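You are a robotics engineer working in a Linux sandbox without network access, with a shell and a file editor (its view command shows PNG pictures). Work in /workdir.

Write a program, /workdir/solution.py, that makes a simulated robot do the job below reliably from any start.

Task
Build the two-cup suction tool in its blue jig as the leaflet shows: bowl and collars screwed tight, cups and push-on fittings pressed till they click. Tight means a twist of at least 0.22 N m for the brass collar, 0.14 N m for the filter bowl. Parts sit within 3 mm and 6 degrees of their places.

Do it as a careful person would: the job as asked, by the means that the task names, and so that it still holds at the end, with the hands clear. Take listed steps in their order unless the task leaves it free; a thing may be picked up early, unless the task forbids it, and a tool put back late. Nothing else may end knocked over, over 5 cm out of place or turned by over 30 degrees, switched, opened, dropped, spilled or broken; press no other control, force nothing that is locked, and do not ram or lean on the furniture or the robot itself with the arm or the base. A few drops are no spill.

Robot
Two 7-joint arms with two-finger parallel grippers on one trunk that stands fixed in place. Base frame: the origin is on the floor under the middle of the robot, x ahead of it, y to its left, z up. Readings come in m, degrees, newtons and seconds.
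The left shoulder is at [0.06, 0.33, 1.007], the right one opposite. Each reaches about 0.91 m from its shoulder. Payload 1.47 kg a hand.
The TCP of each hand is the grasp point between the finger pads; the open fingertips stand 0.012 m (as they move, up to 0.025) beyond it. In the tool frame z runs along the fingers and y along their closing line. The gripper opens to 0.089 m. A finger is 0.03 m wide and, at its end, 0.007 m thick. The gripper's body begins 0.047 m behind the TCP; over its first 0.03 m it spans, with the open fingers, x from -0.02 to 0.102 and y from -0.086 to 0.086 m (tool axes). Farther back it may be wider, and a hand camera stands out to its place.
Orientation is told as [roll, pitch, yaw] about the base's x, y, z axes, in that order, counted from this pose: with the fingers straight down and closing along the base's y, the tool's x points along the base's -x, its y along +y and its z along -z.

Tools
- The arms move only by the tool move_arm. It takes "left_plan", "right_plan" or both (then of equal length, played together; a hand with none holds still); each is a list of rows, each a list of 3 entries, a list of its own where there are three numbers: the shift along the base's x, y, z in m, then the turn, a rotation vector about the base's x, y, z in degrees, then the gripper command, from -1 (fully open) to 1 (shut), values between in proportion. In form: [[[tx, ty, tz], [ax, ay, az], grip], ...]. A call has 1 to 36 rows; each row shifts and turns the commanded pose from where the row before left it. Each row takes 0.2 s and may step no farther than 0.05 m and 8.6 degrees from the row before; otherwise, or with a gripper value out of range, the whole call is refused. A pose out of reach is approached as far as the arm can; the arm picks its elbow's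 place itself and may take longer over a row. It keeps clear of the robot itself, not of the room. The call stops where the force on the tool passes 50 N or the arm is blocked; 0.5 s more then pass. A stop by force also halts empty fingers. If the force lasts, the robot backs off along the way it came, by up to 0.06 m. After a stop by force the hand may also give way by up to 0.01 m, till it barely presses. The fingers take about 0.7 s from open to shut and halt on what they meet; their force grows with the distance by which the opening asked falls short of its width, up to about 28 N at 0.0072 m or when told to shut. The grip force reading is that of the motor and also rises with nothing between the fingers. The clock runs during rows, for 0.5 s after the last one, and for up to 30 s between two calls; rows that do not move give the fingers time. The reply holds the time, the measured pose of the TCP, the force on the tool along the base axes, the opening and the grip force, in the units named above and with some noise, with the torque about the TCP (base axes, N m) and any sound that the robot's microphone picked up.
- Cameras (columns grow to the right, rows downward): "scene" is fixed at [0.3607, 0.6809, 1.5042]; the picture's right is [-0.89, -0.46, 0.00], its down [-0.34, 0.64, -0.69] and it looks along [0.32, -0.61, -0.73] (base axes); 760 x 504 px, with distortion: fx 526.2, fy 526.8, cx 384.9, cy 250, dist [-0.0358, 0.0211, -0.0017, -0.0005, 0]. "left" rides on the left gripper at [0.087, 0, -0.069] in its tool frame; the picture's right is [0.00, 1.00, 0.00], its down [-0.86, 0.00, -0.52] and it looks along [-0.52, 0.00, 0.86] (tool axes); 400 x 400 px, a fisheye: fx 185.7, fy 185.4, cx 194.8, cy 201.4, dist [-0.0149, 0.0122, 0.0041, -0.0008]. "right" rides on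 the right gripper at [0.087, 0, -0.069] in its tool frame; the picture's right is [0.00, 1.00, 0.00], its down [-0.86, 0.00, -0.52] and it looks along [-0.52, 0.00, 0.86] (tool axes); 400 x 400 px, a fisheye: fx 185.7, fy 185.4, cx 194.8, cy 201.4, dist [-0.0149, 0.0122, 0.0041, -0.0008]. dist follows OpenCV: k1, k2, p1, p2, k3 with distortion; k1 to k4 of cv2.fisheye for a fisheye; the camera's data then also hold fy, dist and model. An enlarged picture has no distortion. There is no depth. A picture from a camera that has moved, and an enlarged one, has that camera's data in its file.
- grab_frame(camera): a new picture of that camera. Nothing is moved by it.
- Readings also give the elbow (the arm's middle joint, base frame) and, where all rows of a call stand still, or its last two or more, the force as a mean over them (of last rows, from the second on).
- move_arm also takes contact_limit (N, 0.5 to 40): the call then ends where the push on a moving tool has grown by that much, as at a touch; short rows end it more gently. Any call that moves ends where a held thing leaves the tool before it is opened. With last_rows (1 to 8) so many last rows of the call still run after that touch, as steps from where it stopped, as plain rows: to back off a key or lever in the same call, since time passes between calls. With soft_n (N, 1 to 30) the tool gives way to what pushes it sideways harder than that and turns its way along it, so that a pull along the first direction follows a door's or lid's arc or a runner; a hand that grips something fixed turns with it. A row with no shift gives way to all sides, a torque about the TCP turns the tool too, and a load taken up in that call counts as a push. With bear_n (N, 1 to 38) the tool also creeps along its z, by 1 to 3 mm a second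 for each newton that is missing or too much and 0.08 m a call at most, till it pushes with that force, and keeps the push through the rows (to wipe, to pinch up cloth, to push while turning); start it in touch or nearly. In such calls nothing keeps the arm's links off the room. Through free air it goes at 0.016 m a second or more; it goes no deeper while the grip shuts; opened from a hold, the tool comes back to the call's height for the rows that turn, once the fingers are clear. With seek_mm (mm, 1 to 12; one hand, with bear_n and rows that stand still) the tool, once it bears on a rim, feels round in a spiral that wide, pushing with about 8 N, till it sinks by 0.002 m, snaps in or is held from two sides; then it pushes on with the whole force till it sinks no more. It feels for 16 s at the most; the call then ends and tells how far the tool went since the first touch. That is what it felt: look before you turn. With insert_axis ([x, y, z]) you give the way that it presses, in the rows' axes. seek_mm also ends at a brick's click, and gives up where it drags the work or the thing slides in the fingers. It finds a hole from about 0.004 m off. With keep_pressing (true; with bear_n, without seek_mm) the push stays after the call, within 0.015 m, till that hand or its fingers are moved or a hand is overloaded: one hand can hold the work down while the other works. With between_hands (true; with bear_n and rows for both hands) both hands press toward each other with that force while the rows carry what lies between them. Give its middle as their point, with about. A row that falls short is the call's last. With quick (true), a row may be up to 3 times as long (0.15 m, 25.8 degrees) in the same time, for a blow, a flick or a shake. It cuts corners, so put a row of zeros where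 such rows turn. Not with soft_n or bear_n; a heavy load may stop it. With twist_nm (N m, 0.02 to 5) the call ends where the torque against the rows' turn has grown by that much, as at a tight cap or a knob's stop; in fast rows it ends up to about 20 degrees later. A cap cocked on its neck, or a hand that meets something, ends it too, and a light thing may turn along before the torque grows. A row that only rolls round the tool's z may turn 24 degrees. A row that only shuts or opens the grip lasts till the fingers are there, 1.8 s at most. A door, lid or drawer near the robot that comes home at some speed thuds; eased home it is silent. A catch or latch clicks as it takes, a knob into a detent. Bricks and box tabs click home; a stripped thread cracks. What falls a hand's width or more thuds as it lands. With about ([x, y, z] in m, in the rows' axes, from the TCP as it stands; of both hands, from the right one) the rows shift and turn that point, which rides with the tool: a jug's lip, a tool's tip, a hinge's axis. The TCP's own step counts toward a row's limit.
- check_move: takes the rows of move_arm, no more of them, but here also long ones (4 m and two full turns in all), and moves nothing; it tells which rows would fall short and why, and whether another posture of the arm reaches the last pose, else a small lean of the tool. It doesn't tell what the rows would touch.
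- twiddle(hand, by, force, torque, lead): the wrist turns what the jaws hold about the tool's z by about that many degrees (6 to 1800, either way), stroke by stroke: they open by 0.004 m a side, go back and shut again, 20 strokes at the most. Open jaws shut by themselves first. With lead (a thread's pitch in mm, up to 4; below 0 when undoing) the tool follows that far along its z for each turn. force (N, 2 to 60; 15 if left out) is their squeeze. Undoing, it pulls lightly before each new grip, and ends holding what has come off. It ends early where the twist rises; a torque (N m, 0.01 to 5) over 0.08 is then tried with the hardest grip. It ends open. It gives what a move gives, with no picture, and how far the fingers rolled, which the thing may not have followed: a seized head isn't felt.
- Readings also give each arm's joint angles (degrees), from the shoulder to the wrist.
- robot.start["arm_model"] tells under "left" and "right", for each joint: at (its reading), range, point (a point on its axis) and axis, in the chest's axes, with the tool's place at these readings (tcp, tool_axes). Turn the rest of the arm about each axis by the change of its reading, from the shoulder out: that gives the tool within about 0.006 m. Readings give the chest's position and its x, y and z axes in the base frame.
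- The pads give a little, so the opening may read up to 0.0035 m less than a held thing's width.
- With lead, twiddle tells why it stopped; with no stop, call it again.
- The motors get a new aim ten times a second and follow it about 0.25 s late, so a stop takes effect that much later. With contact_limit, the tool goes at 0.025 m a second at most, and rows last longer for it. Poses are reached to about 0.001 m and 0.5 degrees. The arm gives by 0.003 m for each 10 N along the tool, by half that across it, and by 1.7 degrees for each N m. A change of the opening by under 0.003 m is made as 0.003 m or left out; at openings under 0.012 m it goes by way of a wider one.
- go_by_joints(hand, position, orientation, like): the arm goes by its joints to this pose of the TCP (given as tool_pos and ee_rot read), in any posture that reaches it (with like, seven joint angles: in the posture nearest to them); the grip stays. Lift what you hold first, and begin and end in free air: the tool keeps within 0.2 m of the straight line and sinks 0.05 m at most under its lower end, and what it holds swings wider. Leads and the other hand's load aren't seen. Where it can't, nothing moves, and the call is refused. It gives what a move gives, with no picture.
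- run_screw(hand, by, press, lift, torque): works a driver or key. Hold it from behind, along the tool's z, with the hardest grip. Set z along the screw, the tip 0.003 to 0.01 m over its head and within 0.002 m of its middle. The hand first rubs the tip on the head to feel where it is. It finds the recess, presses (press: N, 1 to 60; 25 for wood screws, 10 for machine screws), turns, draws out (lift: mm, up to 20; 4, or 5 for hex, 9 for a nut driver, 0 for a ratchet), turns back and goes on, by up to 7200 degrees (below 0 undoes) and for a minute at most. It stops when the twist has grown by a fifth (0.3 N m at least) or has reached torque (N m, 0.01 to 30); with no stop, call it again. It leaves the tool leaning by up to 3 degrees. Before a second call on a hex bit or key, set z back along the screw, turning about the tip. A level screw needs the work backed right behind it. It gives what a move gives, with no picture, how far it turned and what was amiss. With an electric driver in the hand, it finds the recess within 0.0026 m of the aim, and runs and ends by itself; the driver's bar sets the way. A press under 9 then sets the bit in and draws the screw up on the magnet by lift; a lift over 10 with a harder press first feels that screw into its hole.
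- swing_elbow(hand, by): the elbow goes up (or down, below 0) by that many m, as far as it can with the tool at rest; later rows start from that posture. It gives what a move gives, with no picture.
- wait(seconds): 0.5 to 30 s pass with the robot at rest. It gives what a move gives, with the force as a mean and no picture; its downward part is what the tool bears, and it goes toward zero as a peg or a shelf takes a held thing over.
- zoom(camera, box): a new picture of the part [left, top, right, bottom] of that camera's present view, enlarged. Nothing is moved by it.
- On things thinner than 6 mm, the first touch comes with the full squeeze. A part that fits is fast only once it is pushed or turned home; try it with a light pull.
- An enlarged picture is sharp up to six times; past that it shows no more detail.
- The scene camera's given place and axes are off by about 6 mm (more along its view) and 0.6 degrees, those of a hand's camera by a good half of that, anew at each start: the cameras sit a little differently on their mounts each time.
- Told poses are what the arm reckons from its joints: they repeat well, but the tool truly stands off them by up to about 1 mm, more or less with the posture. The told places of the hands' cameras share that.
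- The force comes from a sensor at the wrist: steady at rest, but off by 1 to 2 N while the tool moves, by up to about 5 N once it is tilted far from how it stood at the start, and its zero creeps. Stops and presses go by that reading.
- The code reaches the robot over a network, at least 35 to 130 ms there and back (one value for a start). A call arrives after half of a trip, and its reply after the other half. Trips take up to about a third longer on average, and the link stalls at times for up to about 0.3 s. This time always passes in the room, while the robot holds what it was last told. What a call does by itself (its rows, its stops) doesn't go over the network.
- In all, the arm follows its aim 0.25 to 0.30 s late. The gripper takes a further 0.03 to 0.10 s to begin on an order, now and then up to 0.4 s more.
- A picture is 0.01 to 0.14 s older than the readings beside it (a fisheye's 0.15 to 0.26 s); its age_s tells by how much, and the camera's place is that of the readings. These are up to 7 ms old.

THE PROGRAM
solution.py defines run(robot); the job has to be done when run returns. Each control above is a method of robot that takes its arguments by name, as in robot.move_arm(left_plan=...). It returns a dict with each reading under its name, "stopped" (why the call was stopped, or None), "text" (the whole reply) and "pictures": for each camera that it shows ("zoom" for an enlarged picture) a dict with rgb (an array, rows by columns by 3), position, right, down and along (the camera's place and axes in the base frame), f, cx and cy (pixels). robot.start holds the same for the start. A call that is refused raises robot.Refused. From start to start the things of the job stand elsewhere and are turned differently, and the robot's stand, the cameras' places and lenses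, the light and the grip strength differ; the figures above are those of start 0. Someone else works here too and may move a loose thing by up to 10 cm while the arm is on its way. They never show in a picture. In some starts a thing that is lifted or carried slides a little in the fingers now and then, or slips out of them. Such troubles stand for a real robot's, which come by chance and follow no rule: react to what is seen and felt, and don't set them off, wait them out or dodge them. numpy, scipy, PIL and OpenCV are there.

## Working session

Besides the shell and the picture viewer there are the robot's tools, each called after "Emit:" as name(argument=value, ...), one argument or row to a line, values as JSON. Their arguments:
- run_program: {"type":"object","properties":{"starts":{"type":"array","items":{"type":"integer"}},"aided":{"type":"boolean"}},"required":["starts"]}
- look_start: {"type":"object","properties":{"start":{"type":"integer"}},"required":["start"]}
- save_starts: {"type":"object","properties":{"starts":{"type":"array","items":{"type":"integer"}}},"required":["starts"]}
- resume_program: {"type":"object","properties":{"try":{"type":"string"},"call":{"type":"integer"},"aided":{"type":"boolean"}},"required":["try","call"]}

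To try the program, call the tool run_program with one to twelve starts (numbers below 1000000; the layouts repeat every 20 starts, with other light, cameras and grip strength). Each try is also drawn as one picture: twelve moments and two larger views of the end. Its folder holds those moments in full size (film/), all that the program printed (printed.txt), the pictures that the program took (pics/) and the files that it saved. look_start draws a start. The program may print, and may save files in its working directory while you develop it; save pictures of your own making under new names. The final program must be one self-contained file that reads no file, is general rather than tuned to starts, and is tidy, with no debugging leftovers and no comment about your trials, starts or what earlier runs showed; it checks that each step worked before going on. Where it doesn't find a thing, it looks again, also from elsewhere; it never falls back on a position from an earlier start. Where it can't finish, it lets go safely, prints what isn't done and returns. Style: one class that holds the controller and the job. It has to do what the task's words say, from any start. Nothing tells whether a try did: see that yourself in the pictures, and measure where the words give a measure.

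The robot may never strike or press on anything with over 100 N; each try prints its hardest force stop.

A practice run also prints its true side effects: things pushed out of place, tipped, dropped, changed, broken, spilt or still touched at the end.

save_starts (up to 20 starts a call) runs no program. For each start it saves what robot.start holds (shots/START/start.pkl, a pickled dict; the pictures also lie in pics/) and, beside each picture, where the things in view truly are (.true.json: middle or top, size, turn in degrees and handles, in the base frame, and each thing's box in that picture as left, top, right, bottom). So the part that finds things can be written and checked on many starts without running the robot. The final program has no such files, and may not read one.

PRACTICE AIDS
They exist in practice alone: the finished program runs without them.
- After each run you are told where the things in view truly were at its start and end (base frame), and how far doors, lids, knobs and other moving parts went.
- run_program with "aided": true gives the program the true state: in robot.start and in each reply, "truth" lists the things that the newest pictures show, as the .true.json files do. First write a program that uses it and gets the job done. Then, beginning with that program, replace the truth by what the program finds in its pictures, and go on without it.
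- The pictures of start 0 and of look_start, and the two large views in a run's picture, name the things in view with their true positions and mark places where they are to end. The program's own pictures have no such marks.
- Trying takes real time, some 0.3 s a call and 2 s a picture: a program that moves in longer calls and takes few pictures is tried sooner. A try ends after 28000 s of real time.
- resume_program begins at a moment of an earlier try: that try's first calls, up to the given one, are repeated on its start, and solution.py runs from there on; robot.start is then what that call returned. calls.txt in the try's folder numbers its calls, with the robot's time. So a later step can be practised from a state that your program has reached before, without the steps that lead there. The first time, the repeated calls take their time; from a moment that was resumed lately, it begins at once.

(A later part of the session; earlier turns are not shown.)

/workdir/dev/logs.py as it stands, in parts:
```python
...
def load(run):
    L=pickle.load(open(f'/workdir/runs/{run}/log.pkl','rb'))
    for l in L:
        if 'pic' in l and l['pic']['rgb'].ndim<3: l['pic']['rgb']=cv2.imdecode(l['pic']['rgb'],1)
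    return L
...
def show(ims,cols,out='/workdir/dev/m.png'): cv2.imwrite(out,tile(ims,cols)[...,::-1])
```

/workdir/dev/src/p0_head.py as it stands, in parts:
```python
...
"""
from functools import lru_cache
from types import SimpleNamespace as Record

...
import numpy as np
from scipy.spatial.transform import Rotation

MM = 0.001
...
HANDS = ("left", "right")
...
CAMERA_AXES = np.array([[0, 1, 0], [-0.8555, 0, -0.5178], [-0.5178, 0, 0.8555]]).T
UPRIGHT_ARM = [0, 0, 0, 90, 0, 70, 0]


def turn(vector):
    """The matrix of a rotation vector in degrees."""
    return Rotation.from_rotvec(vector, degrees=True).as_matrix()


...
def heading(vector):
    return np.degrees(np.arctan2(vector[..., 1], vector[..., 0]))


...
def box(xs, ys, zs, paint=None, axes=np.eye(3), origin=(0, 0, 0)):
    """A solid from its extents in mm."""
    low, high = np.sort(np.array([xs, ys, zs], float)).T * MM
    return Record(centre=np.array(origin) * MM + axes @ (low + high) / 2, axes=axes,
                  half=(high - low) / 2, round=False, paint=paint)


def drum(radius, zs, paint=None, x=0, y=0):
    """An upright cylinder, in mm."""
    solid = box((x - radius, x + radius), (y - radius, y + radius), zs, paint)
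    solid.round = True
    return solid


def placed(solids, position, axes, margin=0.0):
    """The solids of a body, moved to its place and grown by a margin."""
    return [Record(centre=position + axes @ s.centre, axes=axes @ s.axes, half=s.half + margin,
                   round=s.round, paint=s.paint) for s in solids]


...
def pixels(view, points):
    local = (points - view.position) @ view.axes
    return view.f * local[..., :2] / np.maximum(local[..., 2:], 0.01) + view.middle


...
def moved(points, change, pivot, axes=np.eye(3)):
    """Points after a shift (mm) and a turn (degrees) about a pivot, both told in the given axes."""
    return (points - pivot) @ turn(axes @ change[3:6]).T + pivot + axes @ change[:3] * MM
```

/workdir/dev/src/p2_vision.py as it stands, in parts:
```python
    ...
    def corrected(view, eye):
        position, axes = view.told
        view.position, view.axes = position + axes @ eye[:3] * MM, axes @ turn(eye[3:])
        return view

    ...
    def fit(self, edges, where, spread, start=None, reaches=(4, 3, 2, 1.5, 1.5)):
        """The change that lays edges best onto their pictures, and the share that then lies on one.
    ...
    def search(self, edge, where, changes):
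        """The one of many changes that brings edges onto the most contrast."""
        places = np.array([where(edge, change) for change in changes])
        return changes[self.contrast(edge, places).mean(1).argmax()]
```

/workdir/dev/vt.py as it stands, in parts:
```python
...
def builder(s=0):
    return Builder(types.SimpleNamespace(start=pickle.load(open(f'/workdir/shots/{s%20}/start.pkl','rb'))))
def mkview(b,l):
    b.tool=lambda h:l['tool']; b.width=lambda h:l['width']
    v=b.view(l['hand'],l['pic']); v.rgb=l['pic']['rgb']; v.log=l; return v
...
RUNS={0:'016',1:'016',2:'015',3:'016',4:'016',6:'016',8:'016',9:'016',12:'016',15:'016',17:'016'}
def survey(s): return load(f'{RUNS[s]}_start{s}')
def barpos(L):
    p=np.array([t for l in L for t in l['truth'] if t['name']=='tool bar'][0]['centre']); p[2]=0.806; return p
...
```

```bash
cd /workdir; cat dev/logs.py dev/vt.py dev/t4.py; ls runs
```

```text
import pickle,cv2,numpy as np,glob,sys
def load(run):
    L=pickle.load(open(f'/workdir/runs/{run}/log.pkl','rb'))
    for l in L:
        if 'pic' in l and l['pic']['rgb'].ndim<3: l['pic']['rgb']=cv2.imdecode(l['pic']['rgb'],1)
    return L
def tile(ims,cols):
    h=max(i.shape[0] for i in ims); w=max(i.shape[1] for i in ims)
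    M=np.zeros((h*((len(ims)+cols-1)//cols),w*cols,3),np.uint8)
    for i,im in enumerate(ims): M[i//cols*h:i//cols*h+im.shape[0],i%cols*w:i%cols*w+im.shape[1]]=im
    return M
def show(ims,cols,out='/workdir/dev/m.png'): cv2.imwrite(out,tile(ims,cols)[...,::-1])
import pickle,numpy as np,time,types,sys,json
from logs import *
np.set_printoptions(precision=2,suppress=True,linewidth=170)
exec(''.join(open('/workdir/dev/src/'+n).read() for n in ('p0_head.py','p0b_kinds.py','p1_motion.py','p2_vision.py')))
def builder(s=0):
    return Builder(types.SimpleNamespace(start=pickle.load(open(f'/workdir/shots/{s%20}/start.pkl','rb'))))
def mkview(b,l):
    b.tool=lambda h:l['tool']; b.width=lambda h:l['width']
    v=b.view(l['hand'],l['pic']); v.rgb=l['pic']['rgb']; v.log=l; return v
def draw(v,places,k=2,col=(0,255,0),im=None,gam=0.7):
    if im is None: im=cv2.resize(np.clip((v.rgb/255.)**gam*260,0,255).astype(np.uint8),None,fx=k,fy=k,interpolation=cv2.INTER_CUBIC)
    for p in places.reshape(-1,2):
        x,y=((p+0.5)*k-0.5).round().astype(int)
        if 0<=x<im.shape[1] and 0<=y<im.shape[0]: im[y,x]=col
    return im
def rect(v,o,u,w,ur,wr,k,grid=10):
    U,V=np.meshgrid(np.arange(ur[0]*k,ur[1]*k)/k,np.arange(wr[0]*k,wr[1]*k)/k)
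    P=o+U[...,None]*np.array(u)/1000+V[...,None]*np.array(w)/1000
    im=cv2.remap(v.rgb,pixels(v,P).astype(np.float32),None,cv2.INTER_CUBIC); im=np.clip((im/255.)**0.7*270,0,255).astype(np.uint8); ov=im.copy()
    for a in range(int(np.ceil(ur[0]/grid))*grid,int(ur[1]),grid):
        x=int((a-ur[0])*k); cv2.line(ov,(x,0),(x,im.shape[0]),(0,255,0),1)
        for o_ in (im,ov): cv2.putText(o_,str(a),(x+1,10),0,0.35,(255,255,0),1)
    for a in range(int(np.ceil(wr[0]/grid))*grid,int(wr[1]),grid):
        y=int((a-wr[0])*k); cv2.line(ov,(0,y),(im.shape[1],y),(0,255,0),1)
        for o_ in (im,ov): cv2.putText(o_,str(a),(1,y-1),0,0.35,(255,255,0),1)
    return cv2.addWeighted(im,0.8,ov,0.2,0)
RUNS={0:'016',1:'016',2:'015',3:'016',4:'016',6:'016',8:'016',9:'016',12:'016',15:'016',17:'016'}
def survey(s): return load(f'{RUNS[s]}_start{s}')
def barpos(L):
    p=np.array([t for l in L for t in l['truth'] if t['name']=='tool bar'][0]['centre']); p[2]=0.806; return p
def dimedges(b,v,make,d0,pos,axes,others=()):
    """edge samples with their derivative by the dims"""
    base=placed(make(d0),pos,axes); out=[]
    var=[placed(make(d0+0.01*e),pos,axes) for e in np.eye(len(d0))]
    P=[];N=[];D=[]
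    for i,s in enumerate(base):
        e=b.edges(v,[s],[*base,*others])
        if not len(e.points): continue
        loc=(e.points-s.centre)@s.axes/np.maximum(s.half,1e-9)
        P.append(e.points);N.append(e.normals); D.append(np.stack([(w[i].centre+(loc*w[i].half)@w[i].axes.T-e.points)/0.01 for w in var],-1))
    return Record(view=v,points=np.vstack(P),normals=np.vstack(N),D=np.vstack(D))
from vt import *
import copy
names='bw bl bt fr fh fy br bh pr ph nr nh px py er eh sy sr sh tr th tc'.split()
d0=np.array([19,147,10,18,1.5,60,13.5,9,4,23,5,11,9.5,60,3,11,125,5,79,4,91,1.5])
def make(d):
    bw,bl,bt,fr,fh,fy,br,bh,pr,ph,nr,nh,px,py,er,eh,sy,sr,sh,tr,th,tc=d
    return ([box((-bw, bw), (-bl, bl), (-bt, 0), "black"), drum(fr, (0, fh), "steel", y=fy)]
       + stack("steel", br, fh, bh, 0, 0.8, y=fy) + stack("steel", pr, bh, ph, 0, 1.2, y=fy)
       + stack("brass", nr, 0, nh, 0, 1.5)
       + [s for x in (-px, px) for s in stack("brass", er, 0, eh, 0, 1.2, x, -py)]
       + [s for y in (-sy, sy) for s in stack("steel", sr, 0, sh, y=y) + stack("steel", tr, sh, th, 0, tc, y=y)])
data={s:survey(s) for s in RUNS}
for rnd in range(2):
  D=[]
  for s,L in data.items():
    b=builder(s); pos=barpos(L)
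    for h in HANDS:
        V=[mkview(b,l) for l in L if l['hand']==h and l['tag']=='bar']
        E=[dimedges(b,v,make,d0,pos,np.eye(3),placed(STAND,pos,np.eye(3))) for v in V]
        n=len(d0)
        for k,e in enumerate(E):
            e.k=k//2
            g=np.array([[x,y] for x in range(-14,15) for y in range(-14,15)],float); p=pixels(e.view,e.points)
            e.shift=g[b.contrast(e,p[None]+g[:,None]).mean(1).argmax()]; e.target=p+e.shift
        def where(e,c):
            v=b.corrected(copy.copy(e.view),c[6:12])
            return pixels(v,moved(e.points+e.D@c[24:],c,pos)+c[12+3*e.k:15+3*e.k]*MM)
        from scipy.optimize import least_squares
        sp=np.array([3,3,3,1e-3,1e-3,1]+[3,3,3,.4,.4,.4]+[.5]*12)
        r=least_squares(lambda c:np.concatenate([(where(e,np.r_[c,np.zeros(n)])-e.target).mean(0) for e in E]+[c/sp]),np.zeros(24),loss='soft_l1')
        sp[3:5]=0
        c,sh=b.fit(E,where,np.r_[sp,np.zeros(n)],np.r_[r.x,np.zeros(n)],reaches=(4,3,2,2))
        if rnd: print(s,h,c[:6],c[6:12],round(sh,2),np.abs(c[12:24]).max().round(2))
        sp[:3]=0.5; c[:3]=0.5*c[:3]
        c2,sh=b.fit(E,where,np.r_[sp,np.ones(n)*2],c,reaches=(2,1.5,1.5,1.2)); D.append(c2[24:])
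  d0=d0+np.median(D,0); print(dict(zip(names,d0.round(2).tolist()))); print(np.std(D,0))
002_start0
003_start2
004_start0
005_start0
006_start0
007_start0
008_start0
009_start0
010_start0
011_start0
012_start0
013_start1
013_start12
013_start2
014_start0
014_start2
015_start2
016_start0
016_start1
016_start12
016_start15
016_start17
016_start3
016_start4
016_start6
016_start8
016_start9
```

```bash
cd /workdir; cat dev/maps.py dev/mont.py; cat shots/0/pics/000_scene.true.json | head -c 3500; ls shots/0 shots/0/pics
```

```text
import json,numpy as np,cv2,pickle
col={'guide bush':(255,255,255),'stem spring':(0,200,0),'stem sleeve':(0,0,0),'filter element':(180,230,240),'brass collar':(40,170,200),'bellows cup':(0,0,220),'filter bowl':(230,200,150),'vacuum sensor':(0,255,255),'vacuum ejector':(220,80,0),'bronze silencer':(0,120,255)}
ims=[]
def things(s):
    T={}
    for c in ('scene','left','right'):
        for t in json.load(open(f'shots/{s}/pics/000_{c}.true.json'))['things']: T[(t['name'],tuple(t['centre']))]=t
    return list(T.values())
if __name__=='__main__':
  for s in range(20):
    k=400; im=np.full((int(.75*k),int(1.25*k),3),130,np.uint8)
    P=lambda x,y:(int((0.68-y)*k),int((1.05-x)*k))
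    T=things(s); n=0
    for sy in (.33,-.33): cv2.circle(im,P(.06,sy),int(.72*k),(170,170,170),1)
    for t in T:
        x,y,z=t['centre']
        if t['name'] in col:
            n+=1
            cv2.circle(im,P(x,y),int(max(t['size'][:2])/2*k),col[t['name']],-1)
            if t['tilt']>45: a=np.radians(t['yaw']); cv2.line(im,P(x,y),P(x+.04*np.cos(a),y+.04*np.sin(a)),col[t['name']],1)
        else:
            a=np.radians(t['yaw']); u=np.array([np.cos(a),np.sin(a)]); v=np.array([-u[1],u[0]])
            c=[np.array([x,y])+i*u*t['size'][0]/2+j*v*t['size'][1]/2 for i,j in((1,1),(1,-1),(-1,-1),(-1,1))]
            cv2.polylines(im,[np.array([P(*p) for p in c])],True,(60,0,60),1)
            print(s,t['name'],t['centre'],t['size'],t['yaw'],t['tilt'],end=' | ')
    print(n)
    cv2.putText(im,str(s),(5,20),0,.7,(0,0,0),2); ims.append(im)
  import sys; sys.path.insert(0,'dev'); from util import tile
  cv2.imwrite('dev/m.png',tile(ims,4))
import sys,cv2,numpy as np
# usage: mont.py out cols size files...
out,cols,size=sys.argv[1],int(sys.argv[2]),int(sys.argv[3]); fs=sys.argv[4:]
ims=[]
for f in fs:
    im=cv2.imread(f); k=size/max(im.shape[:2]); im=cv2.resize(im,None,fx=k,fy=k,interpolation=cv2.INTER_AREA if k<1 else cv2.INTER_CUBIC)
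    cv2.putText(im,f.split('/')[-1][:-4],(2,12),cv2.FONT_HERSHEY_SIMPLEX,0.4,(0,255,255),1); ims.append(im)
h=max(i.shape[0] for i in ims); w=max(i.shape[1] for i in ims)
M=np.zeros((h*((len(ims)+cols-1)//cols),w*cols,3),np.uint8)
for i,im in enumerate(ims): M[i//cols*h:i//cols*h+im.shape[0],i%cols*w:i%cols*w+im.shape[1]]=im
cv2.imwrite(out,M)
{"time_s": 0.0, "things": [{"name": "guide bush", "centre": [0.741, 0.364, 0.748], "size": [0.026, 0.026, 0.016], "yaw": -86.0, "tilt": 0, "foot_top_z": [0.74, 0.756], "box": [267, 362, 284, 381]}, {"name": "stem spring", "centre": [0.615, 0.33, 0.752], "size": [0.02, 0.019, 0.024], "yaw": -62.0, "tilt": 0, "foot_top_z": [0.74, 0.764], "box": [345, 377, 359, 395]}, {"name": "stem sleeve", "centre": [0.571, 0.147, 0.753], "size": [0.024, 0.024, 0.026], "yaw": 82.0, "tilt": 0, "foot_top_z": [0.74, 0.766], "box": [418, 304, 433, 323]}, {"name": "guide bush", "centre": [0.58, -0.223, 0.748], "size": [0.026, 0.026, 0.016], "yaw": 138.0, "tilt": 0, "foot_top_z": [0.74, 0.756], "box": [485, 188, 498, 201]}, {"name": "stem spring", "centre": [0.527, 0.132, 0.752], "size": [0.02, 0.019, 0.024], "yaw": -135.0, "tilt": 0, "foot_top_z": [0.74, 0.764], "box": [446, 310, 457, 325]}, {"name": "stem sleeve", "centre": [0.79, 0.083, 0.753], "size": [0.024, 0.024, 0.026], "yaw": -176.0, "tilt": 0, "foot_top_z": [0.74, 0.766], "box": [332, 242, 345, 259]}, {"name": "filter element", "centre": [0.705, 0.412, 0.755], "size": [0.018, 0.018, 0.03], "yaw": 67.0, "tilt": 0, "foot_top_z": [0.74, 0.77], "box": [268, 393, 282, 412]}, {"name": "brass collar", "centre": [0.748, 0.302, 0.746], "size": [0.042, 0.042, 0.012], "yaw": -94.0, "tilt": 0, "foot_top_z": [0.74, 0.752], "box": [281, 331, 307, 354]}, {"name": "bellows cup", "centre": [0.577, 0.233, 0.752],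 "size": [0.054, 0.054, 0.024], "yaw": 13.0, "tilt": 0, "foot_top_z": [0.74, 0.764], "box": [385, 332, 417, 365]}, {"name": "brass collar", "centre": [0.777, -0.123, 0.746], "size": [0.042, 0.042, 0.012], "yaw": -43.0, "tilt": 0, "foot_top_z": [0.74, 0.752], "box": [382, 187, 401, 203]}, {"name": "bellows cup", "centre": [0.68, -0.283, 0.752], "size": [0.054, 0.054, 0.024], "yaw": -157.0, "tilt": 0, "foot_top_z": [0.74, 0.764], "box": [448, 154, 472, 175]}, {"name": "filter bowl", "centre": [0.584, -0.12, 0.757], "size": [0.035, 0.035, 0.044], "yaw": -148.0, "tilt": 91, "foot_top_z": [0.74, 0.775], "box": [461, 210, 485, 228]}, {"name": "vacuum sensor", "centre": [0.552, 0.385, 0.752], "size": [0.024, 0.024, 0.036], "yaw": -148.0, "tilt": 90, "foot_top_z": [0.74, 0.764], "box": [357, 424, 382, 443]}, {"name": "vacuum ejector", "centre": [0.521, 0.005, 0.753], "size": [0.026, 0.038, 0.035], "yaw": 47.0, "tilt": 90, "foot_top_z": [0.74, 0.766], "box": [471, 257, 493, 284]}, {"name": "bronze silencer", "centre": [0.766, -0.062, 0.749], "size": [0.018, 0.018, 0.028], "yaw": -165.0, "tilt": 91, "foot_top_z": [0.74, 0.758], "box": [377, 206, 391, 216]}, {"name": "tool bar", "centre": [0.68, 0.09, 0.825], "size": [0.294, 0.063, 0.143], "yaw": -90.0, "tilt": 0, "foot_top_z": [0.754, 0.897], "box": [335, 174, 429, 315]}]}shots/0:
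pics
start.pkl

shots/0/pics:
000_left.json
000_left.png
000_left.true.json
000_right.json
000_right.png
000_right.true.json
000_scene.json
000_scene.png
000_scene.true.json
```

View /workdir/start0/pics/000_scene.png

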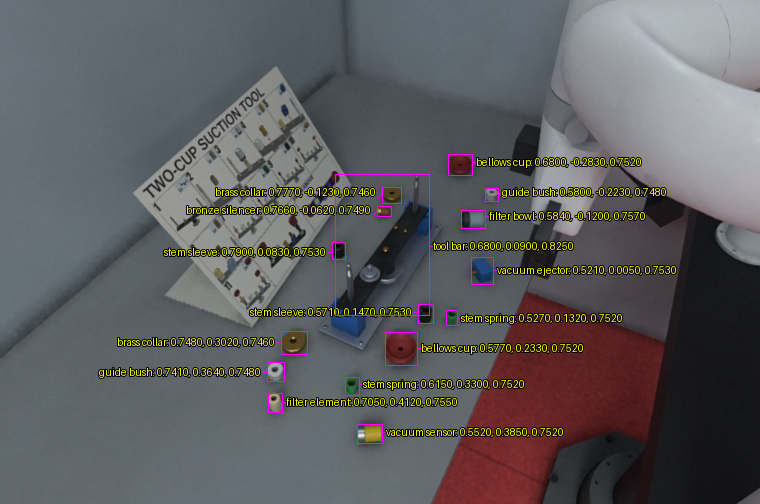

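View /workdir/dev/leaflet.png

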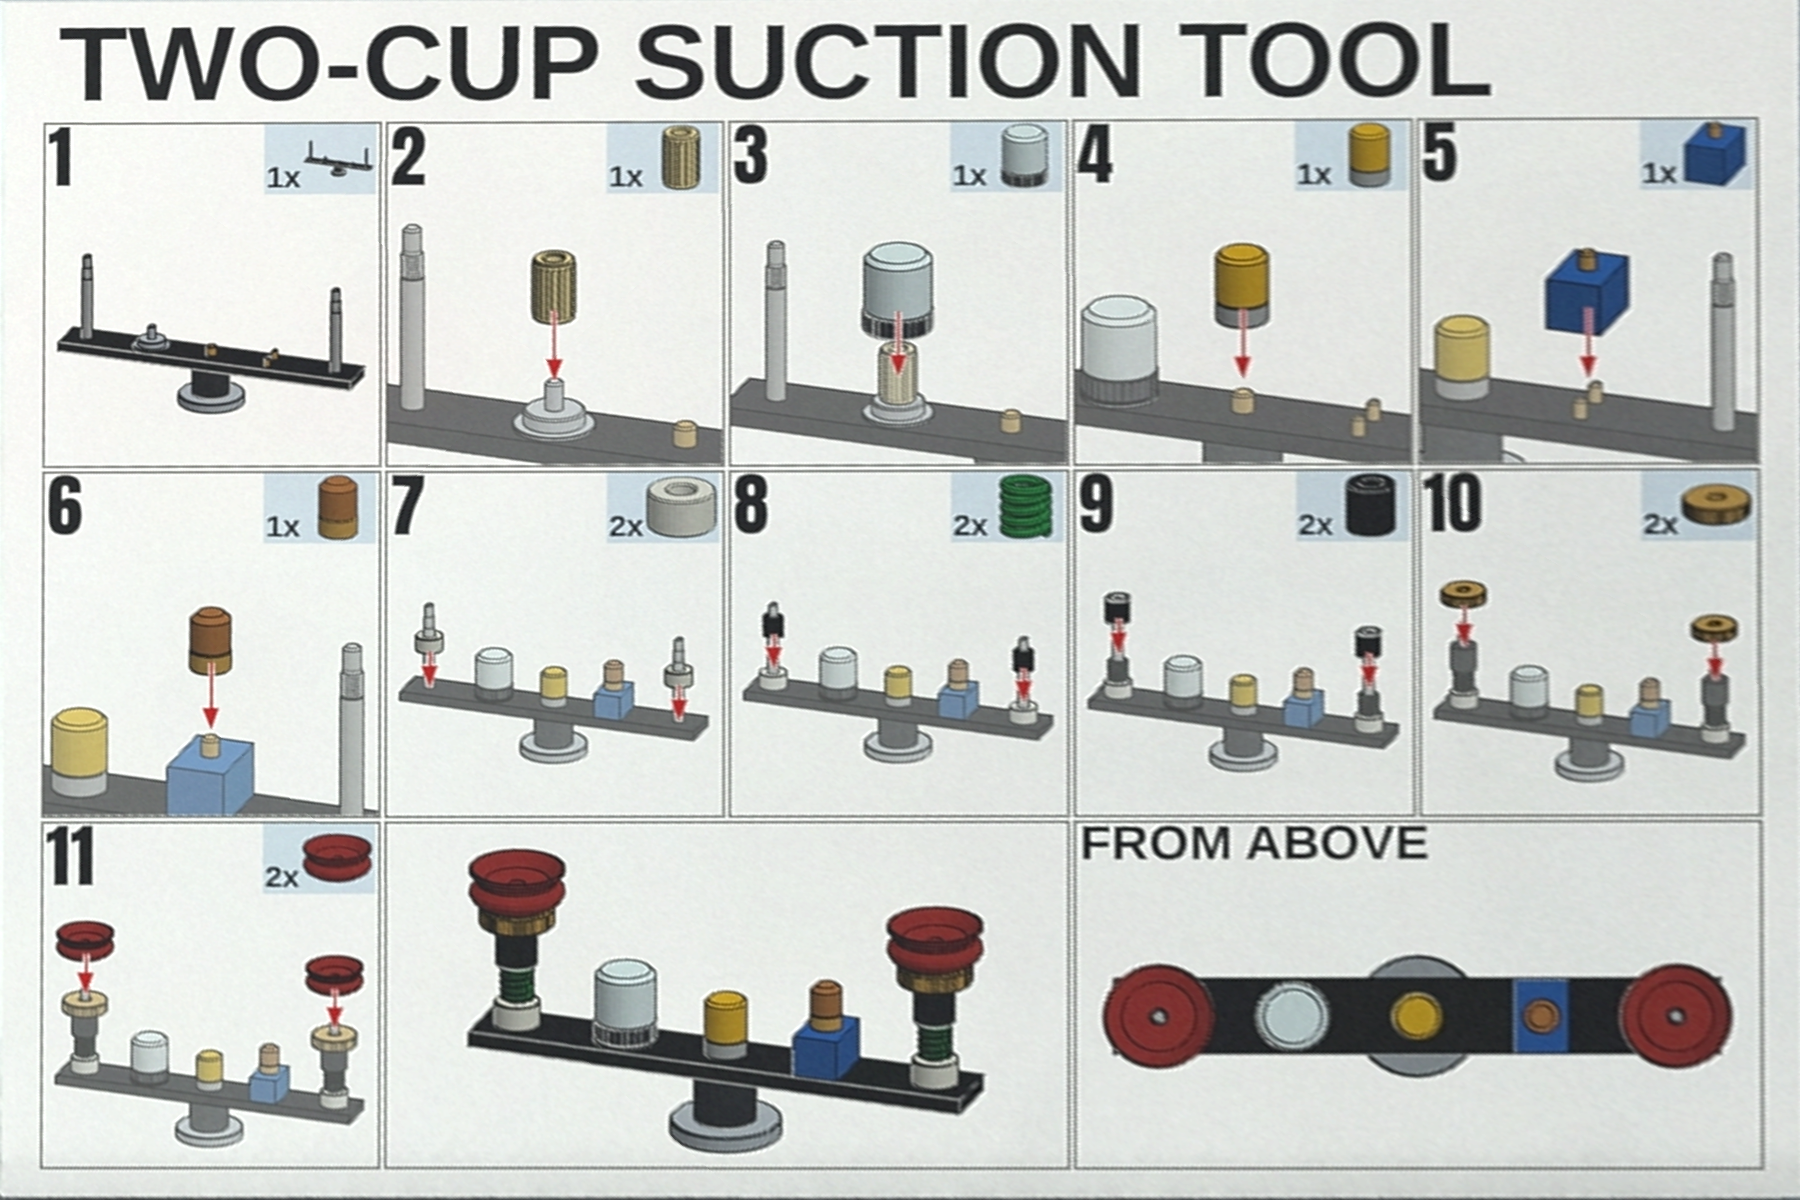

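```bash
cd /workdir/dev; python3 -c "
from vt import *
L=survey(4)
print([(l['tag'],l['hand'],l['pic']['rgb'].shape,round(l['pic']['f'])) for l in L])
show([l['pic']['rgb'] for l in L if l['tag'] in('survey','over')],3)
"
```

```text
[('over', 'left', (400, 400, 3), 182), ('bar', 'left', (400, 400, 3), 517), ('bar', 'left', (400, 400, 3), 623), ('bar', 'left', (400, 400, 3), 485), ('bar', 'left', (400, 400, 3), 538), ('bar', 'left', (400, 400, 3), 537), ('bar', 'left', (400, 400, 3), 506), ('bar', 'left', (400, 400, 3), 684), ('bar', 'left', (400, 400, 3), 488), ('survey', 'left', (400, 400, 3), 361), ('survey', 'left', (400, 400, 3), 349), ('survey', 'left', (400, 400, 3), 335), ('survey', 'left', (400, 400, 3), 340), ('bar', 'right', (400, 400, 3), 471), ('bar', 'right', (400, 400, 3), 686), ('bar', 'right', (400, 400, 3), 438), ('bar', 'right', (400, 400, 3), 481), ('bar', 'right', (400, 400, 3), 532), ('bar', 'right', (400, 400, 3), 543), ('bar', 'right', (400, 400, 3), 594), ('bar', 'right', (400, 400, 3), 547), ('survey', 'right', (400, 400, 3), 319), ('survey', 'right', (400, 400, 3), 291), ('survey', 'right', (400, 400, 3), 292), ('survey', 'right', (400, 400, 3), 291)]
```

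View /workdir/dev/m.png

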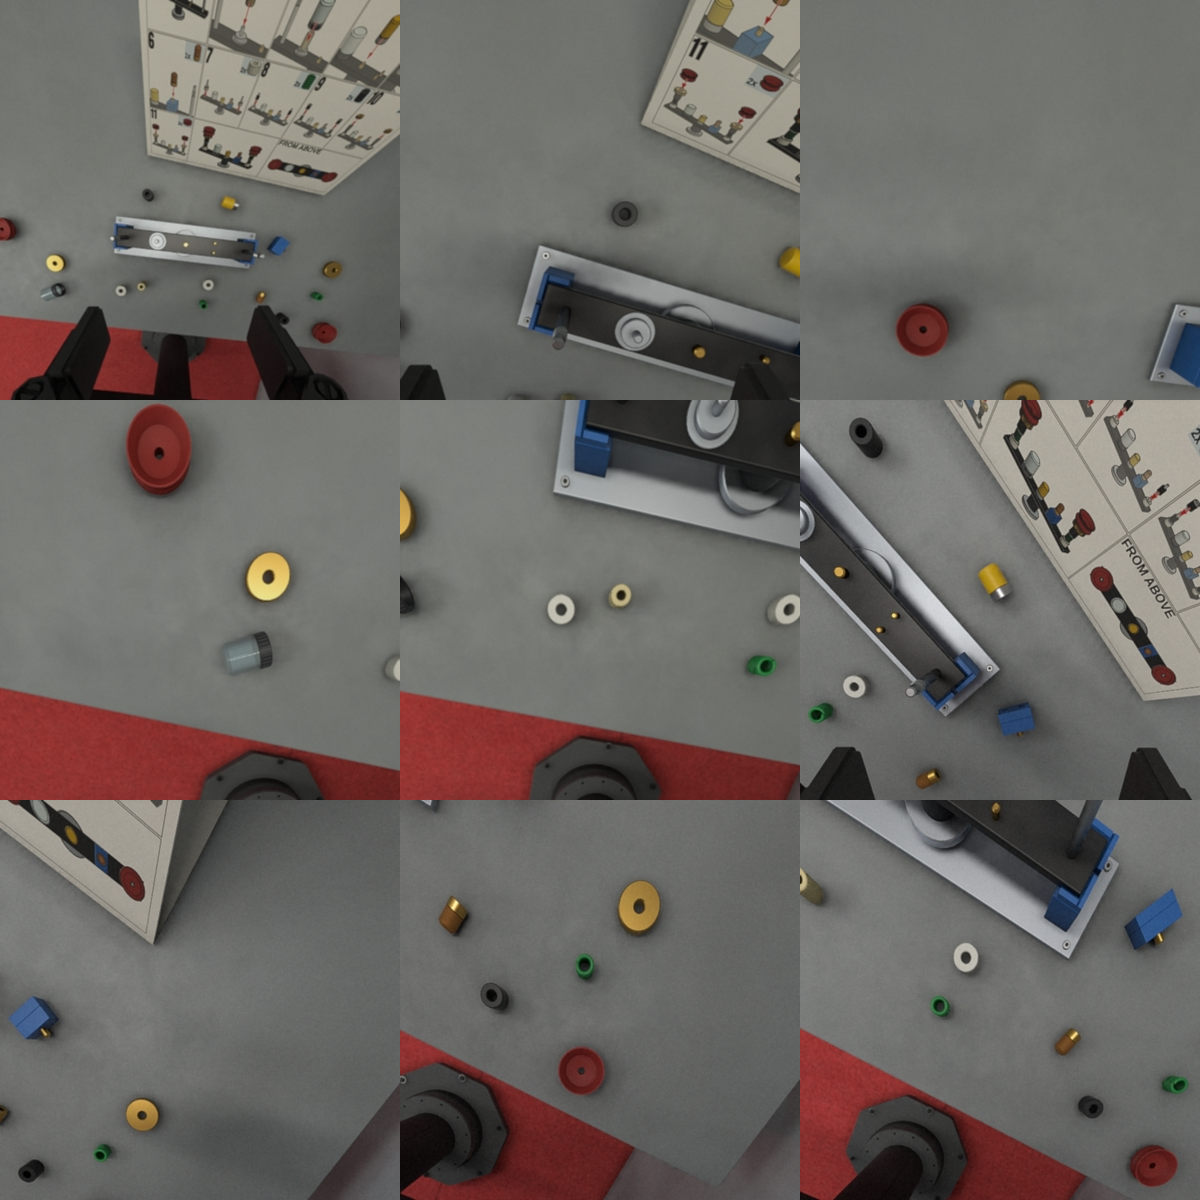

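```bash
cd /workdir/dev; cat > src/p0b_kinds.py <<'EOF'


def stack(paint, radius, low, high, below=0.0, above=0.0, x=0, y=0):
    """A cylinder with chamfers at its lower and upper ends, in mm."""
    solids, middle = [drum(radius, (low + below, high - above), paint, x, y)], (low + high) / 2
    if below:
        solids.append(drum(radius - below, (low, middle), paint, x, y))
    if above:
        solids.append(drum(radius - above, (middle, high), paint, x, y))
    return solids


def bore(radius, *levels, x=0):
    """The rims of a hole."""
    return [drum(radius, (level, level), "hole", x) for level in levels]


def part(look, hull, **traits):
    """A kind of part: how it looks, the room that it takes and how it is handled."""
    height = max(solid.centre[2] + solid.half[2] for solid in hull)
    return Record(**{"look": look, "hull": hull, "height": height, "girth": 2 * hull[0].half[:2],
                     "round": hull[0].round, "either_way": False, **traits})


def tube(paint, radius, height, chamfer, hole, **traits):
    """A kind of part that is the same at both ends."""
    look = stack(paint, radius, 0, height, chamfer, chamfer) + bore(hole, 0, height)
    return part(look, [drum(radius, (0, height))], either_way=True, **traits)


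BAR = ([box((-20, 20), (-147, 147), (-9.2, -0.8), "black"), drum(17.9, (0, 1.5), "steel", y=60)]
       + stack("steel", 13.3, 1.5, 9, 0, 0.8, y=60) + stack("steel", 4, 9, 23, 0, 1.2, y=60)
       + stack("brass", 5, 0, 10.5, 0, 1.5)
       + [s for x in (-10, 10) for s in stack("brass", 3, 0, 10.3, 0, 1.2, x, -60)]
       + [s for y in (-125, 125) for s in stack("steel", 5, 0, 78.5, y=y) + stack("steel", 4, 78.5, 91, 0, 1.2, y=y)])
STAND = [box((-44, 44), (-169, 169), (-66, -60), "steel"), drum(31.5, (-52, -44), "steel"), drum(18, (-44, -10), "black")]
STAND += [box((-26.5, 26.5), (126 * side, 154 * side), (-60, -1), "blue") for side in (-1, 1)]
SCREWS = [drum(4, (-60, -56), x=x, y=y) for x in (-36, 36) for y in (-161, 161)]
KINDS = {
    "jig": Record(look=BAR, hull=BAR + STAND + SCREWS),
    "filter": tube("cream", 9, 30, 1, 4.5),
    "bush": tube("white", 13, 16, 0.8, 6),
    "spring": tube("green", 9.8, 24, 0, 5.5),
    "sleeve": tube("black", 12, 26, 0.8, 5.5),
    "collar": tube("brass", 21, 12, 1, 5.5),
    "bowl": part(stack("dark", 17.5, 0, 10) + stack("clear", 17, 10, 44, 0, 2.5), [drum(17.5, (0, 44))]),
    "sensor": part(stack("steel", 11.5, 0, 10) + stack("yellow", 12, 10, 36, 0, 2), [drum(12, (0, 36))]),
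    "silencer": part(stack("brass", 9, 0, 8) + stack("orange", 9, 8, 28, 0, 2), [drum(9, (0, 28))]),
    "ejector": part([box((-19, 19), (-13, 13), (0, 26), "blue")] + stack("brass", 4, 26, 35, 0, 1),
                    [box((-19, 19), (-13, 13), (0, 26)), drum(4, (26, 35))]),
    "cup": part([drum(27, (6, 8), "red"), drum(22, (0, 16), "red"), drum(27, (24, 24), "red")] + bore(4.2, 0, 16),
                [drum(27, (0, 24))]),
}
EOF
cat > src/p4_find.py <<'EOF'

    # ---- finding the jig, the leaflet and the table's edge

    def calibrate(self, hand, views):
        """Finds from views of the bar how a hand's camera sits and where the jig is for that arm."""
        jig, arm = self.jig, self.arms[hand]
        bar, stand = (placed(solids, jig.position, jig.axes) for solids in (BAR, STAND))
        edges = [self.edges(view, bar, stand) for view in views]
        for index, edge in enumerate(edges):
            places = pixels(edge.view, edge.points)
            shift = self.search(edge, lambda _, step: places + step, grid(26, 2, 2))
            edge.stance, edge.target = 12 + 3 * (index // 2), places + shift

        def where(edge, change):
            view = self.corrected(copy(edge.view), change[6:12])
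            return pixels(view, moved(edge.points, change, jig.position) + change[edge.stance:][:3] * MM)

        def misses(change):
            return np.concatenate([(where(e, change) - e.target).mean(0) for e in edges] + [change / (spread + 1e-3)])

        spread = np.array([5, 5, 0, 0, 0, 1] + [3, 3, 3, 0.4, 0.4, 0.4] + [0.5] * (3 * len(views) // 2))
        start = least_squares(misses, np.zeros(len(spread)), loss="soft_l1").x
        change, share = self.fit(edges, where, spread, start, (4, 3, 2, 2, 1.5))
        if share > 0.5:
            arm.eye, self.jig = change[6:12], shifted(jig, change, jig.position)
            arm.jig = self.jig
        return share > 0.5
EOF
python3 - <<'EOF'
import re
p='/workdir/dev/src/p0_head.py'; s=open(p).read()
s=s.replace("from functools import lru_cache\n","from copy import copy\nfrom functools import lru_cache\nfrom itertools import combinations, product\n")
s=s.replace("from scipy.spatial.transform","from scipy.optimize import least_squares\nfrom scipy.spatial.transform")
s+='''

def shifted(body, change, pivot, axes=np.eye(3)):
    """A body after the same kind of change."""
    return Record(kind=body.kind, position=moved(body.position, change, pivot, axes),
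                  axes=turn(axes @ change[3:6]) @ body.axes)


def grid(half, step, dimensions):
    return np.array(list(product(np.arange(-half, half + step / 2, step), repeat=dimensions)))
'''
open(p,'w').write(s)
p='/workdir/dev/vt.py'; s=open(p).read()
s=s.replace("'p2_vision.py')))","'p2_vision.py','p3_look.py','p4_find.py')))")
s+='''
NAMES={'guide bush':'bush','stem spring':'spring','stem sleeve':'sleeve','filter element':'filter','brass collar':'collar','bellows cup':'cup','filter bowl':'bowl','vacuum sensor':'sensor','vacuum ejector':'ejector','bronze silencer':'silencer'}
def truebody(t):
    k=NAMES[t['name']]; c=np.array(t['centre'])
    if t['tilt']>45: ax=turn([0,0,t['yaw']+90])@turn([90,0,0])
    else: ax=turn([0,0,t['yaw']])
    return Record(kind=k,position=c-ax[:,2]*KINDS[k].height/2,axes=ax)
def ready(s):
    """builder with calibrated eyes, and the log"""
    L=survey(s); b=builder(s); c=pickle.load(open('/workdir/dev/cal.pkl','rb'))[s]
    for h in HANDS: b.arms[h].eye=c[h][0]; b.jig=b.arms[h].jig=c[h][1]
    return b,L
'''
open(p,'w').write(s)
EOF
cat > t5.py <<'EOF'
from vt import *
out={}
for s in RUNS:
    L=survey(s); b=builder(s); pos=barpos(L); out[s]={}
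    rng=np.random.default_rng(s)
    b.jig=Record(kind='jig',position=pos+np.r_[rng.normal(0,0.004,2),0],axes=turn([0,0,rng.normal(0,0.7)]))
    for h in HANDS:
        t=time.time()
        V=[mkview(b,l) for l in L if l['hand']==h and l['tag']=='bar']
        ok=b.calibrate(h,V)
        print(s,h,ok,len(V),(b.jig.position-pos)*1000,heading(b.jig.axes[:,0]).round(2),b.arms[h].eye,round(time.time()-t,1))
        out[s][h]=(b.arms[h].eye,b.jig)
pickle.dump(out,open('cal.pkl','wb'))
EOF
python3 t5.py
```

```text
0 left True 8 [0.05 1.57 0.  ] -0.1 [-1.02  1.01 -4.96  0.01 -0.01 -0.1 ] 0.7
0 right True 8 [-0.07 -0.4  -0.  ] 0.07 [-1.45  2.87 -1.09  0.27 -0.21 -0.03] 0.7
1 left True 8 [-0.52  1.13  0.  ] 0.01 [-6.25 -1.67 -2.29 -0.18 -0.31 -0.05] 0.7
1 right True 8 [0.89 0.57 0.  ] 0.15 [ 0.    1.76 -4.56  0.34  0.15 -0.06] 0.8
2 left True 8 [-0.81  1.26  0.  ] -0.08 [-2.9  -3.43  0.26  0.04 -0.21 -0.15] 0.7
2 right True 8 [1.17 0.69 0.  ] 0.12 [ 0.39 -1.8   3.8  -0.04  0.12 -0.32] 0.6
3 left True 8 [ 0.07  0.89 -0.  ] 0.2 [-1.26 -1.02 -0.15  0.05  0.32  0.14] 0.7
3 right True 8 [ 0.45 -0.68  0.  ] 0.08 [ 4.33 -2.08  1.7  -0.19 -0.05 -0.12] 0.6
4 left True 8 [ 0.09 -0.73  0.  ] -0.06 [-0.73 -0.42  0.82 -0.16  0.3   0.33] 0.6
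4 right True 8 [-0.33  1.59  0.  ] 0.08 [ 2.89  0.16  3.03 -0.35 -0.35 -0.17] 0.6
6 left True 8 [ 0.82  1.73 -0.  ] 0.19 [ -2.82  -2.88 -11.97   0.26   0.33  -0.28] 0.6
6 right True 8 [ 1.16 -0.01 -0.  ] 0.09 [-1.03 -2.53  3.15 -0.06  0.01 -0.13] 0.6
8 left True 8 [-1.35  0.95  0.  ] -0.62 [ 5.98 -0.9   2.06  0.   -0.18  0.4 ] 0.6
8 right True 8 [1.07 0.6  0.  ] 0.3 [-0.33 -4.13 -1.12 -0.37 -0.07 -0.12] 0.6
9 left True 8 [-0.32  0.74  0.  ] 0.1 [ 0.79 -0.49  2.2   0.39 -0.19 -0.24] 0.6
9 right True 8 [1.78 1.28 0.  ] 0.2 [-2.3  -2.23 -0.56  0.07  0.08  0.22] 0.6
12 left True 8 [ 0.26  0.19 -0.  ] -0.05 [-1.74 -0.8   4.13 -0.1   0.44  0.09] 0.6
12 right True 8 [-0.61 -0.26 -0.  ] 0.11 [ 1.05 -1.95 -2.47 -0.16  0.12  0.4 ] 0.6
15 left True 8 [ 0.85 -0.21 -0.  ] -0.1 [ 1.56 -3.1   2.29  0.1   0.14 -0.01] 0.6
15 right True 8 [-0.09 -0.45 -0.  ] -0.06 [ 1.77 -1.66 -3.42 -0.29 -0.16  0.28] 0.6
17 left True 8 [-0.73 -0.22  0.  ] -0.47 [-4.12 -1.98  5.32 -0.11 -0.23  0.29] 0.6
17 right True 8 [2.26 1.18 0.  ] -0.1 [ 1.13 -1.36 -1.22 -0.09  0.13  0.25] 0.6
```

```bash
cd /workdir/dev; cat >> src/p0_head.py <<'EOF'


def on_level(view, places, level):
    """The points at a height that pixel places show."""
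    rays = np.concatenate([(places - view.middle) / view.f, np.ones_like(places[..., :1])], -1) @ view.axes.T
    return view.position + rays * ((level - view.position[2]) / np.minimum(rays[..., 2:], -1e-3))


def silhouette(view, solid):
    """The corners, in pixels, of the convex outline of a solid."""
    corners = (RINGS if solid.round else CORNERS) * solid.half @ solid.axes.T + solid.centre
    return cv2.convexHull(pixels(view, corners).astype(np.float32))[:, 0]


def cover(view, solids):
    """A mask of the pixels that solids take up."""
    mask = np.zeros(view.image.shape[:2], np.uint8)
    for solid in solids:
        if ((solid.centre - view.position) @ view.axes[:, 2]) > 0:
            cv2.fillConvexPoly(mask, np.round(16 * silhouette(view, solid)).astype(np.int32), 1, shift=4)
    return mask > 0
EOF
python3 - <<'EOF'
p='/workdir/dev/src/p0_head.py'; s=open(p).read()
s=s.replace("UPRIGHT_ARM = [0, 0, 0, 90, 0, 70, 0]\n","""UPRIGHT_ARM = [0, 0, 0, 90, 0, 70, 0]
CORNERS = np.array(list(product((-1.0, 1.0), repeat=3)))
RINGS = np.array([[np.cos(a), np.sin(a), z] for a in np.arange(24) * np.pi / 12 for z in (-1, 1)])
""")
open(p,'w').write(s)
EOF
cat > t6.py <<'EOF'
from vt import *
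# refine truth parts by edges, gather colours, show crops
def tints(view, table):
    rgb=view.rgb.astype(np.float32)
    small=cv2.resize(view.rgb,(100,100),interpolation=cv2.INTER_AREA); m=table[2::4,2::4]
    med=np.median(small[m],0); small[~m]=med
    k=int(0.11*view.f/(view.position[2]-0.74)/8)
    bg=cv2.medianBlur(cv2.copyMakeBorder(small,k,k,k,k,cv2.BORDER_CONSTANT,value=med.tolist()),2*k+1)[k:-k,k:-k]
    bg=cv2.resize(cv2.blur(bg.astype(np.float32),(5,5)),(400,400))
    r=np.log(cv2.GaussianBlur(rgb,(0,0),0.7)/bg+0.1)-np.log(1.1)
    return r@np.array([[1/3,1/3,1/3],[1,0,-1],[-.5,1,-.5]],np.float32).T
C={}; crops={}; errs={}
for s in RUNS:
    b,L=ready(s)
    for l in L:
        if l['tag']!='survey': continue
        v=mkview(b,l); jig=b.arms[l['hand']].jig
        uv=np.stack(np.meshgrid(np.arange(400.),np.arange(400.)),-1)
        P=on_level(v,uv,0.74)
        table=(P[...,0]>jig.position[0]-0.26)&(P[...,0]<jig.position[0]+0.18)&(np.abs(P[...,1]-jig.position[1])<0.55)&~cover(v,placed(KINDS['jig'].hull,jig.position,jig.axes,0.003)+v.fingers)
        T=tints(v,table)
        B=[truebody(t) for t in l['truth'] if t['name'] in NAMES]
        allp=cover(v,[x for p in B for x in placed(KINDS[p.kind].hull,p.position,p.axes,0.002)])
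        near=cover(v,[x for p in B for x in placed(KINDS[p.kind].hull,p.position,p.axes,0.012)])
        C.setdefault('table',[]).append(T[table&~allp][::60]); C.setdefault('near',[]).append(T[table&~allp&near][::10])
        for p in B:
            hull=cover(v,placed(KINDS[p.kind].hull,p.position,p.axes,0.002)); c=pixels(v,p.position+p.axes[:,2]*KINDS[p.kind].height/2)
            if hull.sum()<20 or (hull&~table).any() or c.min()<32 or c.max()>368: continue
            sol=placed(KINDS[p.kind].look,p.position,p.axes)
            e=b.edges(v,sol)
            ch,sh=b.fit([e],lambda e,c:pixels(v,moved(e.points,c,p.position)),[3,3,0,0,0,0 if p.axes[2,2]>.5 else 3],reaches=(3,2,1.5,1.5))
            errs.setdefault(p.kind,[]).append([*ch[[0,1,5]],sh])
            q=shifted(p,ch,p.position); sol=placed(KINDS[p.kind].look,q.position,q.axes)
            lab=np.zeros((400,400),np.uint8); sol2=sorted([x for x in sol if x.paint!='hole'],key=lambda x:-np.linalg.norm(x.centre-v.position))
            names=sorted({x.paint for x in sol2})
            for x in sol2: lab[cover(v,[x])]=names.index(x.paint)+1
            holes=[x for x in sol if x.paint=='hole']
            if holes: lab[cover(v,[max(holes,key=lambda x:x.centre[2])])]=0
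            for i,n in enumerate(names):
                m=cv2.erode((lab==i+1).astype(np.uint8),np.ones((3,3)))>0
                if m.any(): C.setdefault(n+':'+p.kind,[]).append(T[m][np.random.randint(0,m.sum(),60)])
            x,y=c.round().astype(int); crops.setdefault(p.kind,[]).append(cv2.resize(v.rgb[y-30:y+30,x-30:x+30],(100,100),interpolation=cv2.INTER_CUBIC))
C={k:np.vstack(v) for k,v in C.items()}; pickle.dump(C,open('cols.pkl','wb'))
for k in sorted(C): print(k.ljust(16),len(C[k]),np.percentile(C[k],[2,16,50,84,98],axis=0).T.round(2).tolist())
for k in errs: E=np.array(errs[k]); print(k,len(E),E.mean(0),E.std(0),np.abs(E[:,:3]).max(0),E[:,3].min().round(2))
show([c for k in crops for c in ([crops[k][int(i)] for i in np.linspace(0,len(crops[k])-1,14)])],14)
EOF
python3 t6.py
```

```text
black:sleeve     2400 [[-1.33, -1.01, -0.7, -0.49, -0.38], [-0.06, -0.02, 0.01, 0.02, 0.04], [-0.04, -0.02, -0.01, -0.0, 0.02]]
blue:ejector     1440 [[-0.91, -0.38, -0.14, -0.05, 0.02], [-0.96, -0.87, -0.69, -0.57, -0.4], [-0.04, -0.02, -0.01, 0.03, 0.07]]
brass:collar     2400 [[-0.7, -0.2, 0.16, 0.42, 0.57], [0.16, 0.5, 0.73, 0.84, 0.89], [0.06, 0.14, 0.18, 0.19, 0.21]]
brass:ejector    1380 [[-0.89, -0.58, -0.31, 0.14, 0.42], [0.25, 0.46, 0.6, 0.75, 0.96], [0.04, 0.08, 0.13, 0.17, 0.23]]
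brass:silencer   1080 [[-0.88, -0.62, -0.41, 0.23, 0.51], [0.3, 0.51, 0.73, 0.88, 0.97], [0.06, 0.11, 0.16, 0.2, 0.22]]
clear:bowl       900 [[-0.33, -0.16, -0.0, 0.13, 0.35], [-0.12, -0.11, -0.08, -0.05, -0.02], [-0.01, 0.01, 0.02, 0.03, 0.04]]
cream:filter     960 [[-0.59, -0.34, 0.23, 0.32, 0.35], [0.21, 0.27, 0.3, 0.33, 0.35], [0.06, 0.07, 0.08, 0.08, 0.09]]
dark:bowl        900 [[-1.22, -0.85, -0.7, -0.48, -0.3], [-0.08, -0.04, -0.02, 0.0, 0.03], [-0.04, -0.03, -0.02, -0.01, 0.01]]
green:spring     2460 [[-1.07, -0.85, -0.47, -0.29, -0.13], [-0.31, -0.24, -0.18, -0.11, -0.03], [0.13, 0.35, 0.5, 0.6, 0.69]]
near             77009 [[-0.37, -0.15, -0.05, 0.0, 0.05], [-0.06, -0.02, -0.0, 0.01, 0.04], [-0.02, -0.01, 0.0, 0.01, 0.03]]
orange:silencer  1080 [[-0.76, -0.59, -0.46, -0.35, -0.26], [0.33, 0.69, 0.88, 0.92, 0.97], [-0.01, 0.03, 0.07, 0.09, 0.15]]
red:cup          2280 [[-1.01, -0.8, -0.56, -0.38, -0.21], [0.47, 0.69, 0.83, 0.97, 1.04], [-0.47, -0.43, -0.37, -0.3, -0.2]]
steel:sensor     1200 [[-0.66, -0.41, -0.19, 0.35, 0.66], [-0.06, -0.03, -0.01, 0.02, 0.2], [-0.03, -0.02, -0.01, -0.0, 0.03]]
table            139825 [[-0.36, -0.04, -0.0, 0.02, 0.12], [-0.03, -0.01, -0.0, 0.01, 0.12], [-0.05, -0.0, 0.0, 0.01, 0.02]]
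white:bush       2400 [[-0.43, 0.09, 0.39, 0.44, 0.47], [0.02, 0.04, 0.06, 0.07, 0.09], [-0.0, 0.0, 0.01, 0.01, 0.02]]
yellow:sensor    1200 [[-0.57, -0.37, -0.18, -0.01, 0.11], [0.65, 1.0, 1.29, 1.55, 1.76], [0.18, 0.32, 0.45, 0.57, 0.67]]
bush 40 [0.4  0.28 0.   0.93] [0.91 0.74 0.   0.04] [2.27 1.57 0.  ] 0.84
spring 41 [0.61 0.51 0.   0.91] [0.93 0.85 0.   0.09] [2.51 2.49 0.  ] 0.48
sleeve 40 [0.42 0.22 0.   0.97] [1.   0.84 0.   0.03] [2.72 1.81 0.  ] 0.87
collar 40 [0.58 0.37 0.   0.97] [1.02 0.83 0.   0.03] [2.46 1.87 0.  ] 0.88
filter 16 [-0.2   0.3   0.    0.94] [0.71 0.87 0.   0.04] [1.83 1.62 0.  ] 0.84
sensor 20 [ 0.84  0.73 -0.16  0.89] [1.01 0.64 0.37 0.04] [3.2  1.87 0.79] 0.79
cup 38 [0.39 0.25 0.   0.67] [1.05 0.8  0.   0.04] [2.14 2.07 0.  ] 0.59
ejector 24 [0.47 0.36 0.   0.91] [0.83 0.74 0.42 0.07] [2.12 2.21 0.99] 0.74
silencer 18 [0.62 0.28 0.19 0.85] [1.26 1.02 0.41 0.06] [2.68 2.   1.32] 0.77
bowl 15 [ 0.2  -0.17 -0.13  0.65] [0.65 1.04 0.42 0.09] [1.42 1.79 0.77] 0.49
```

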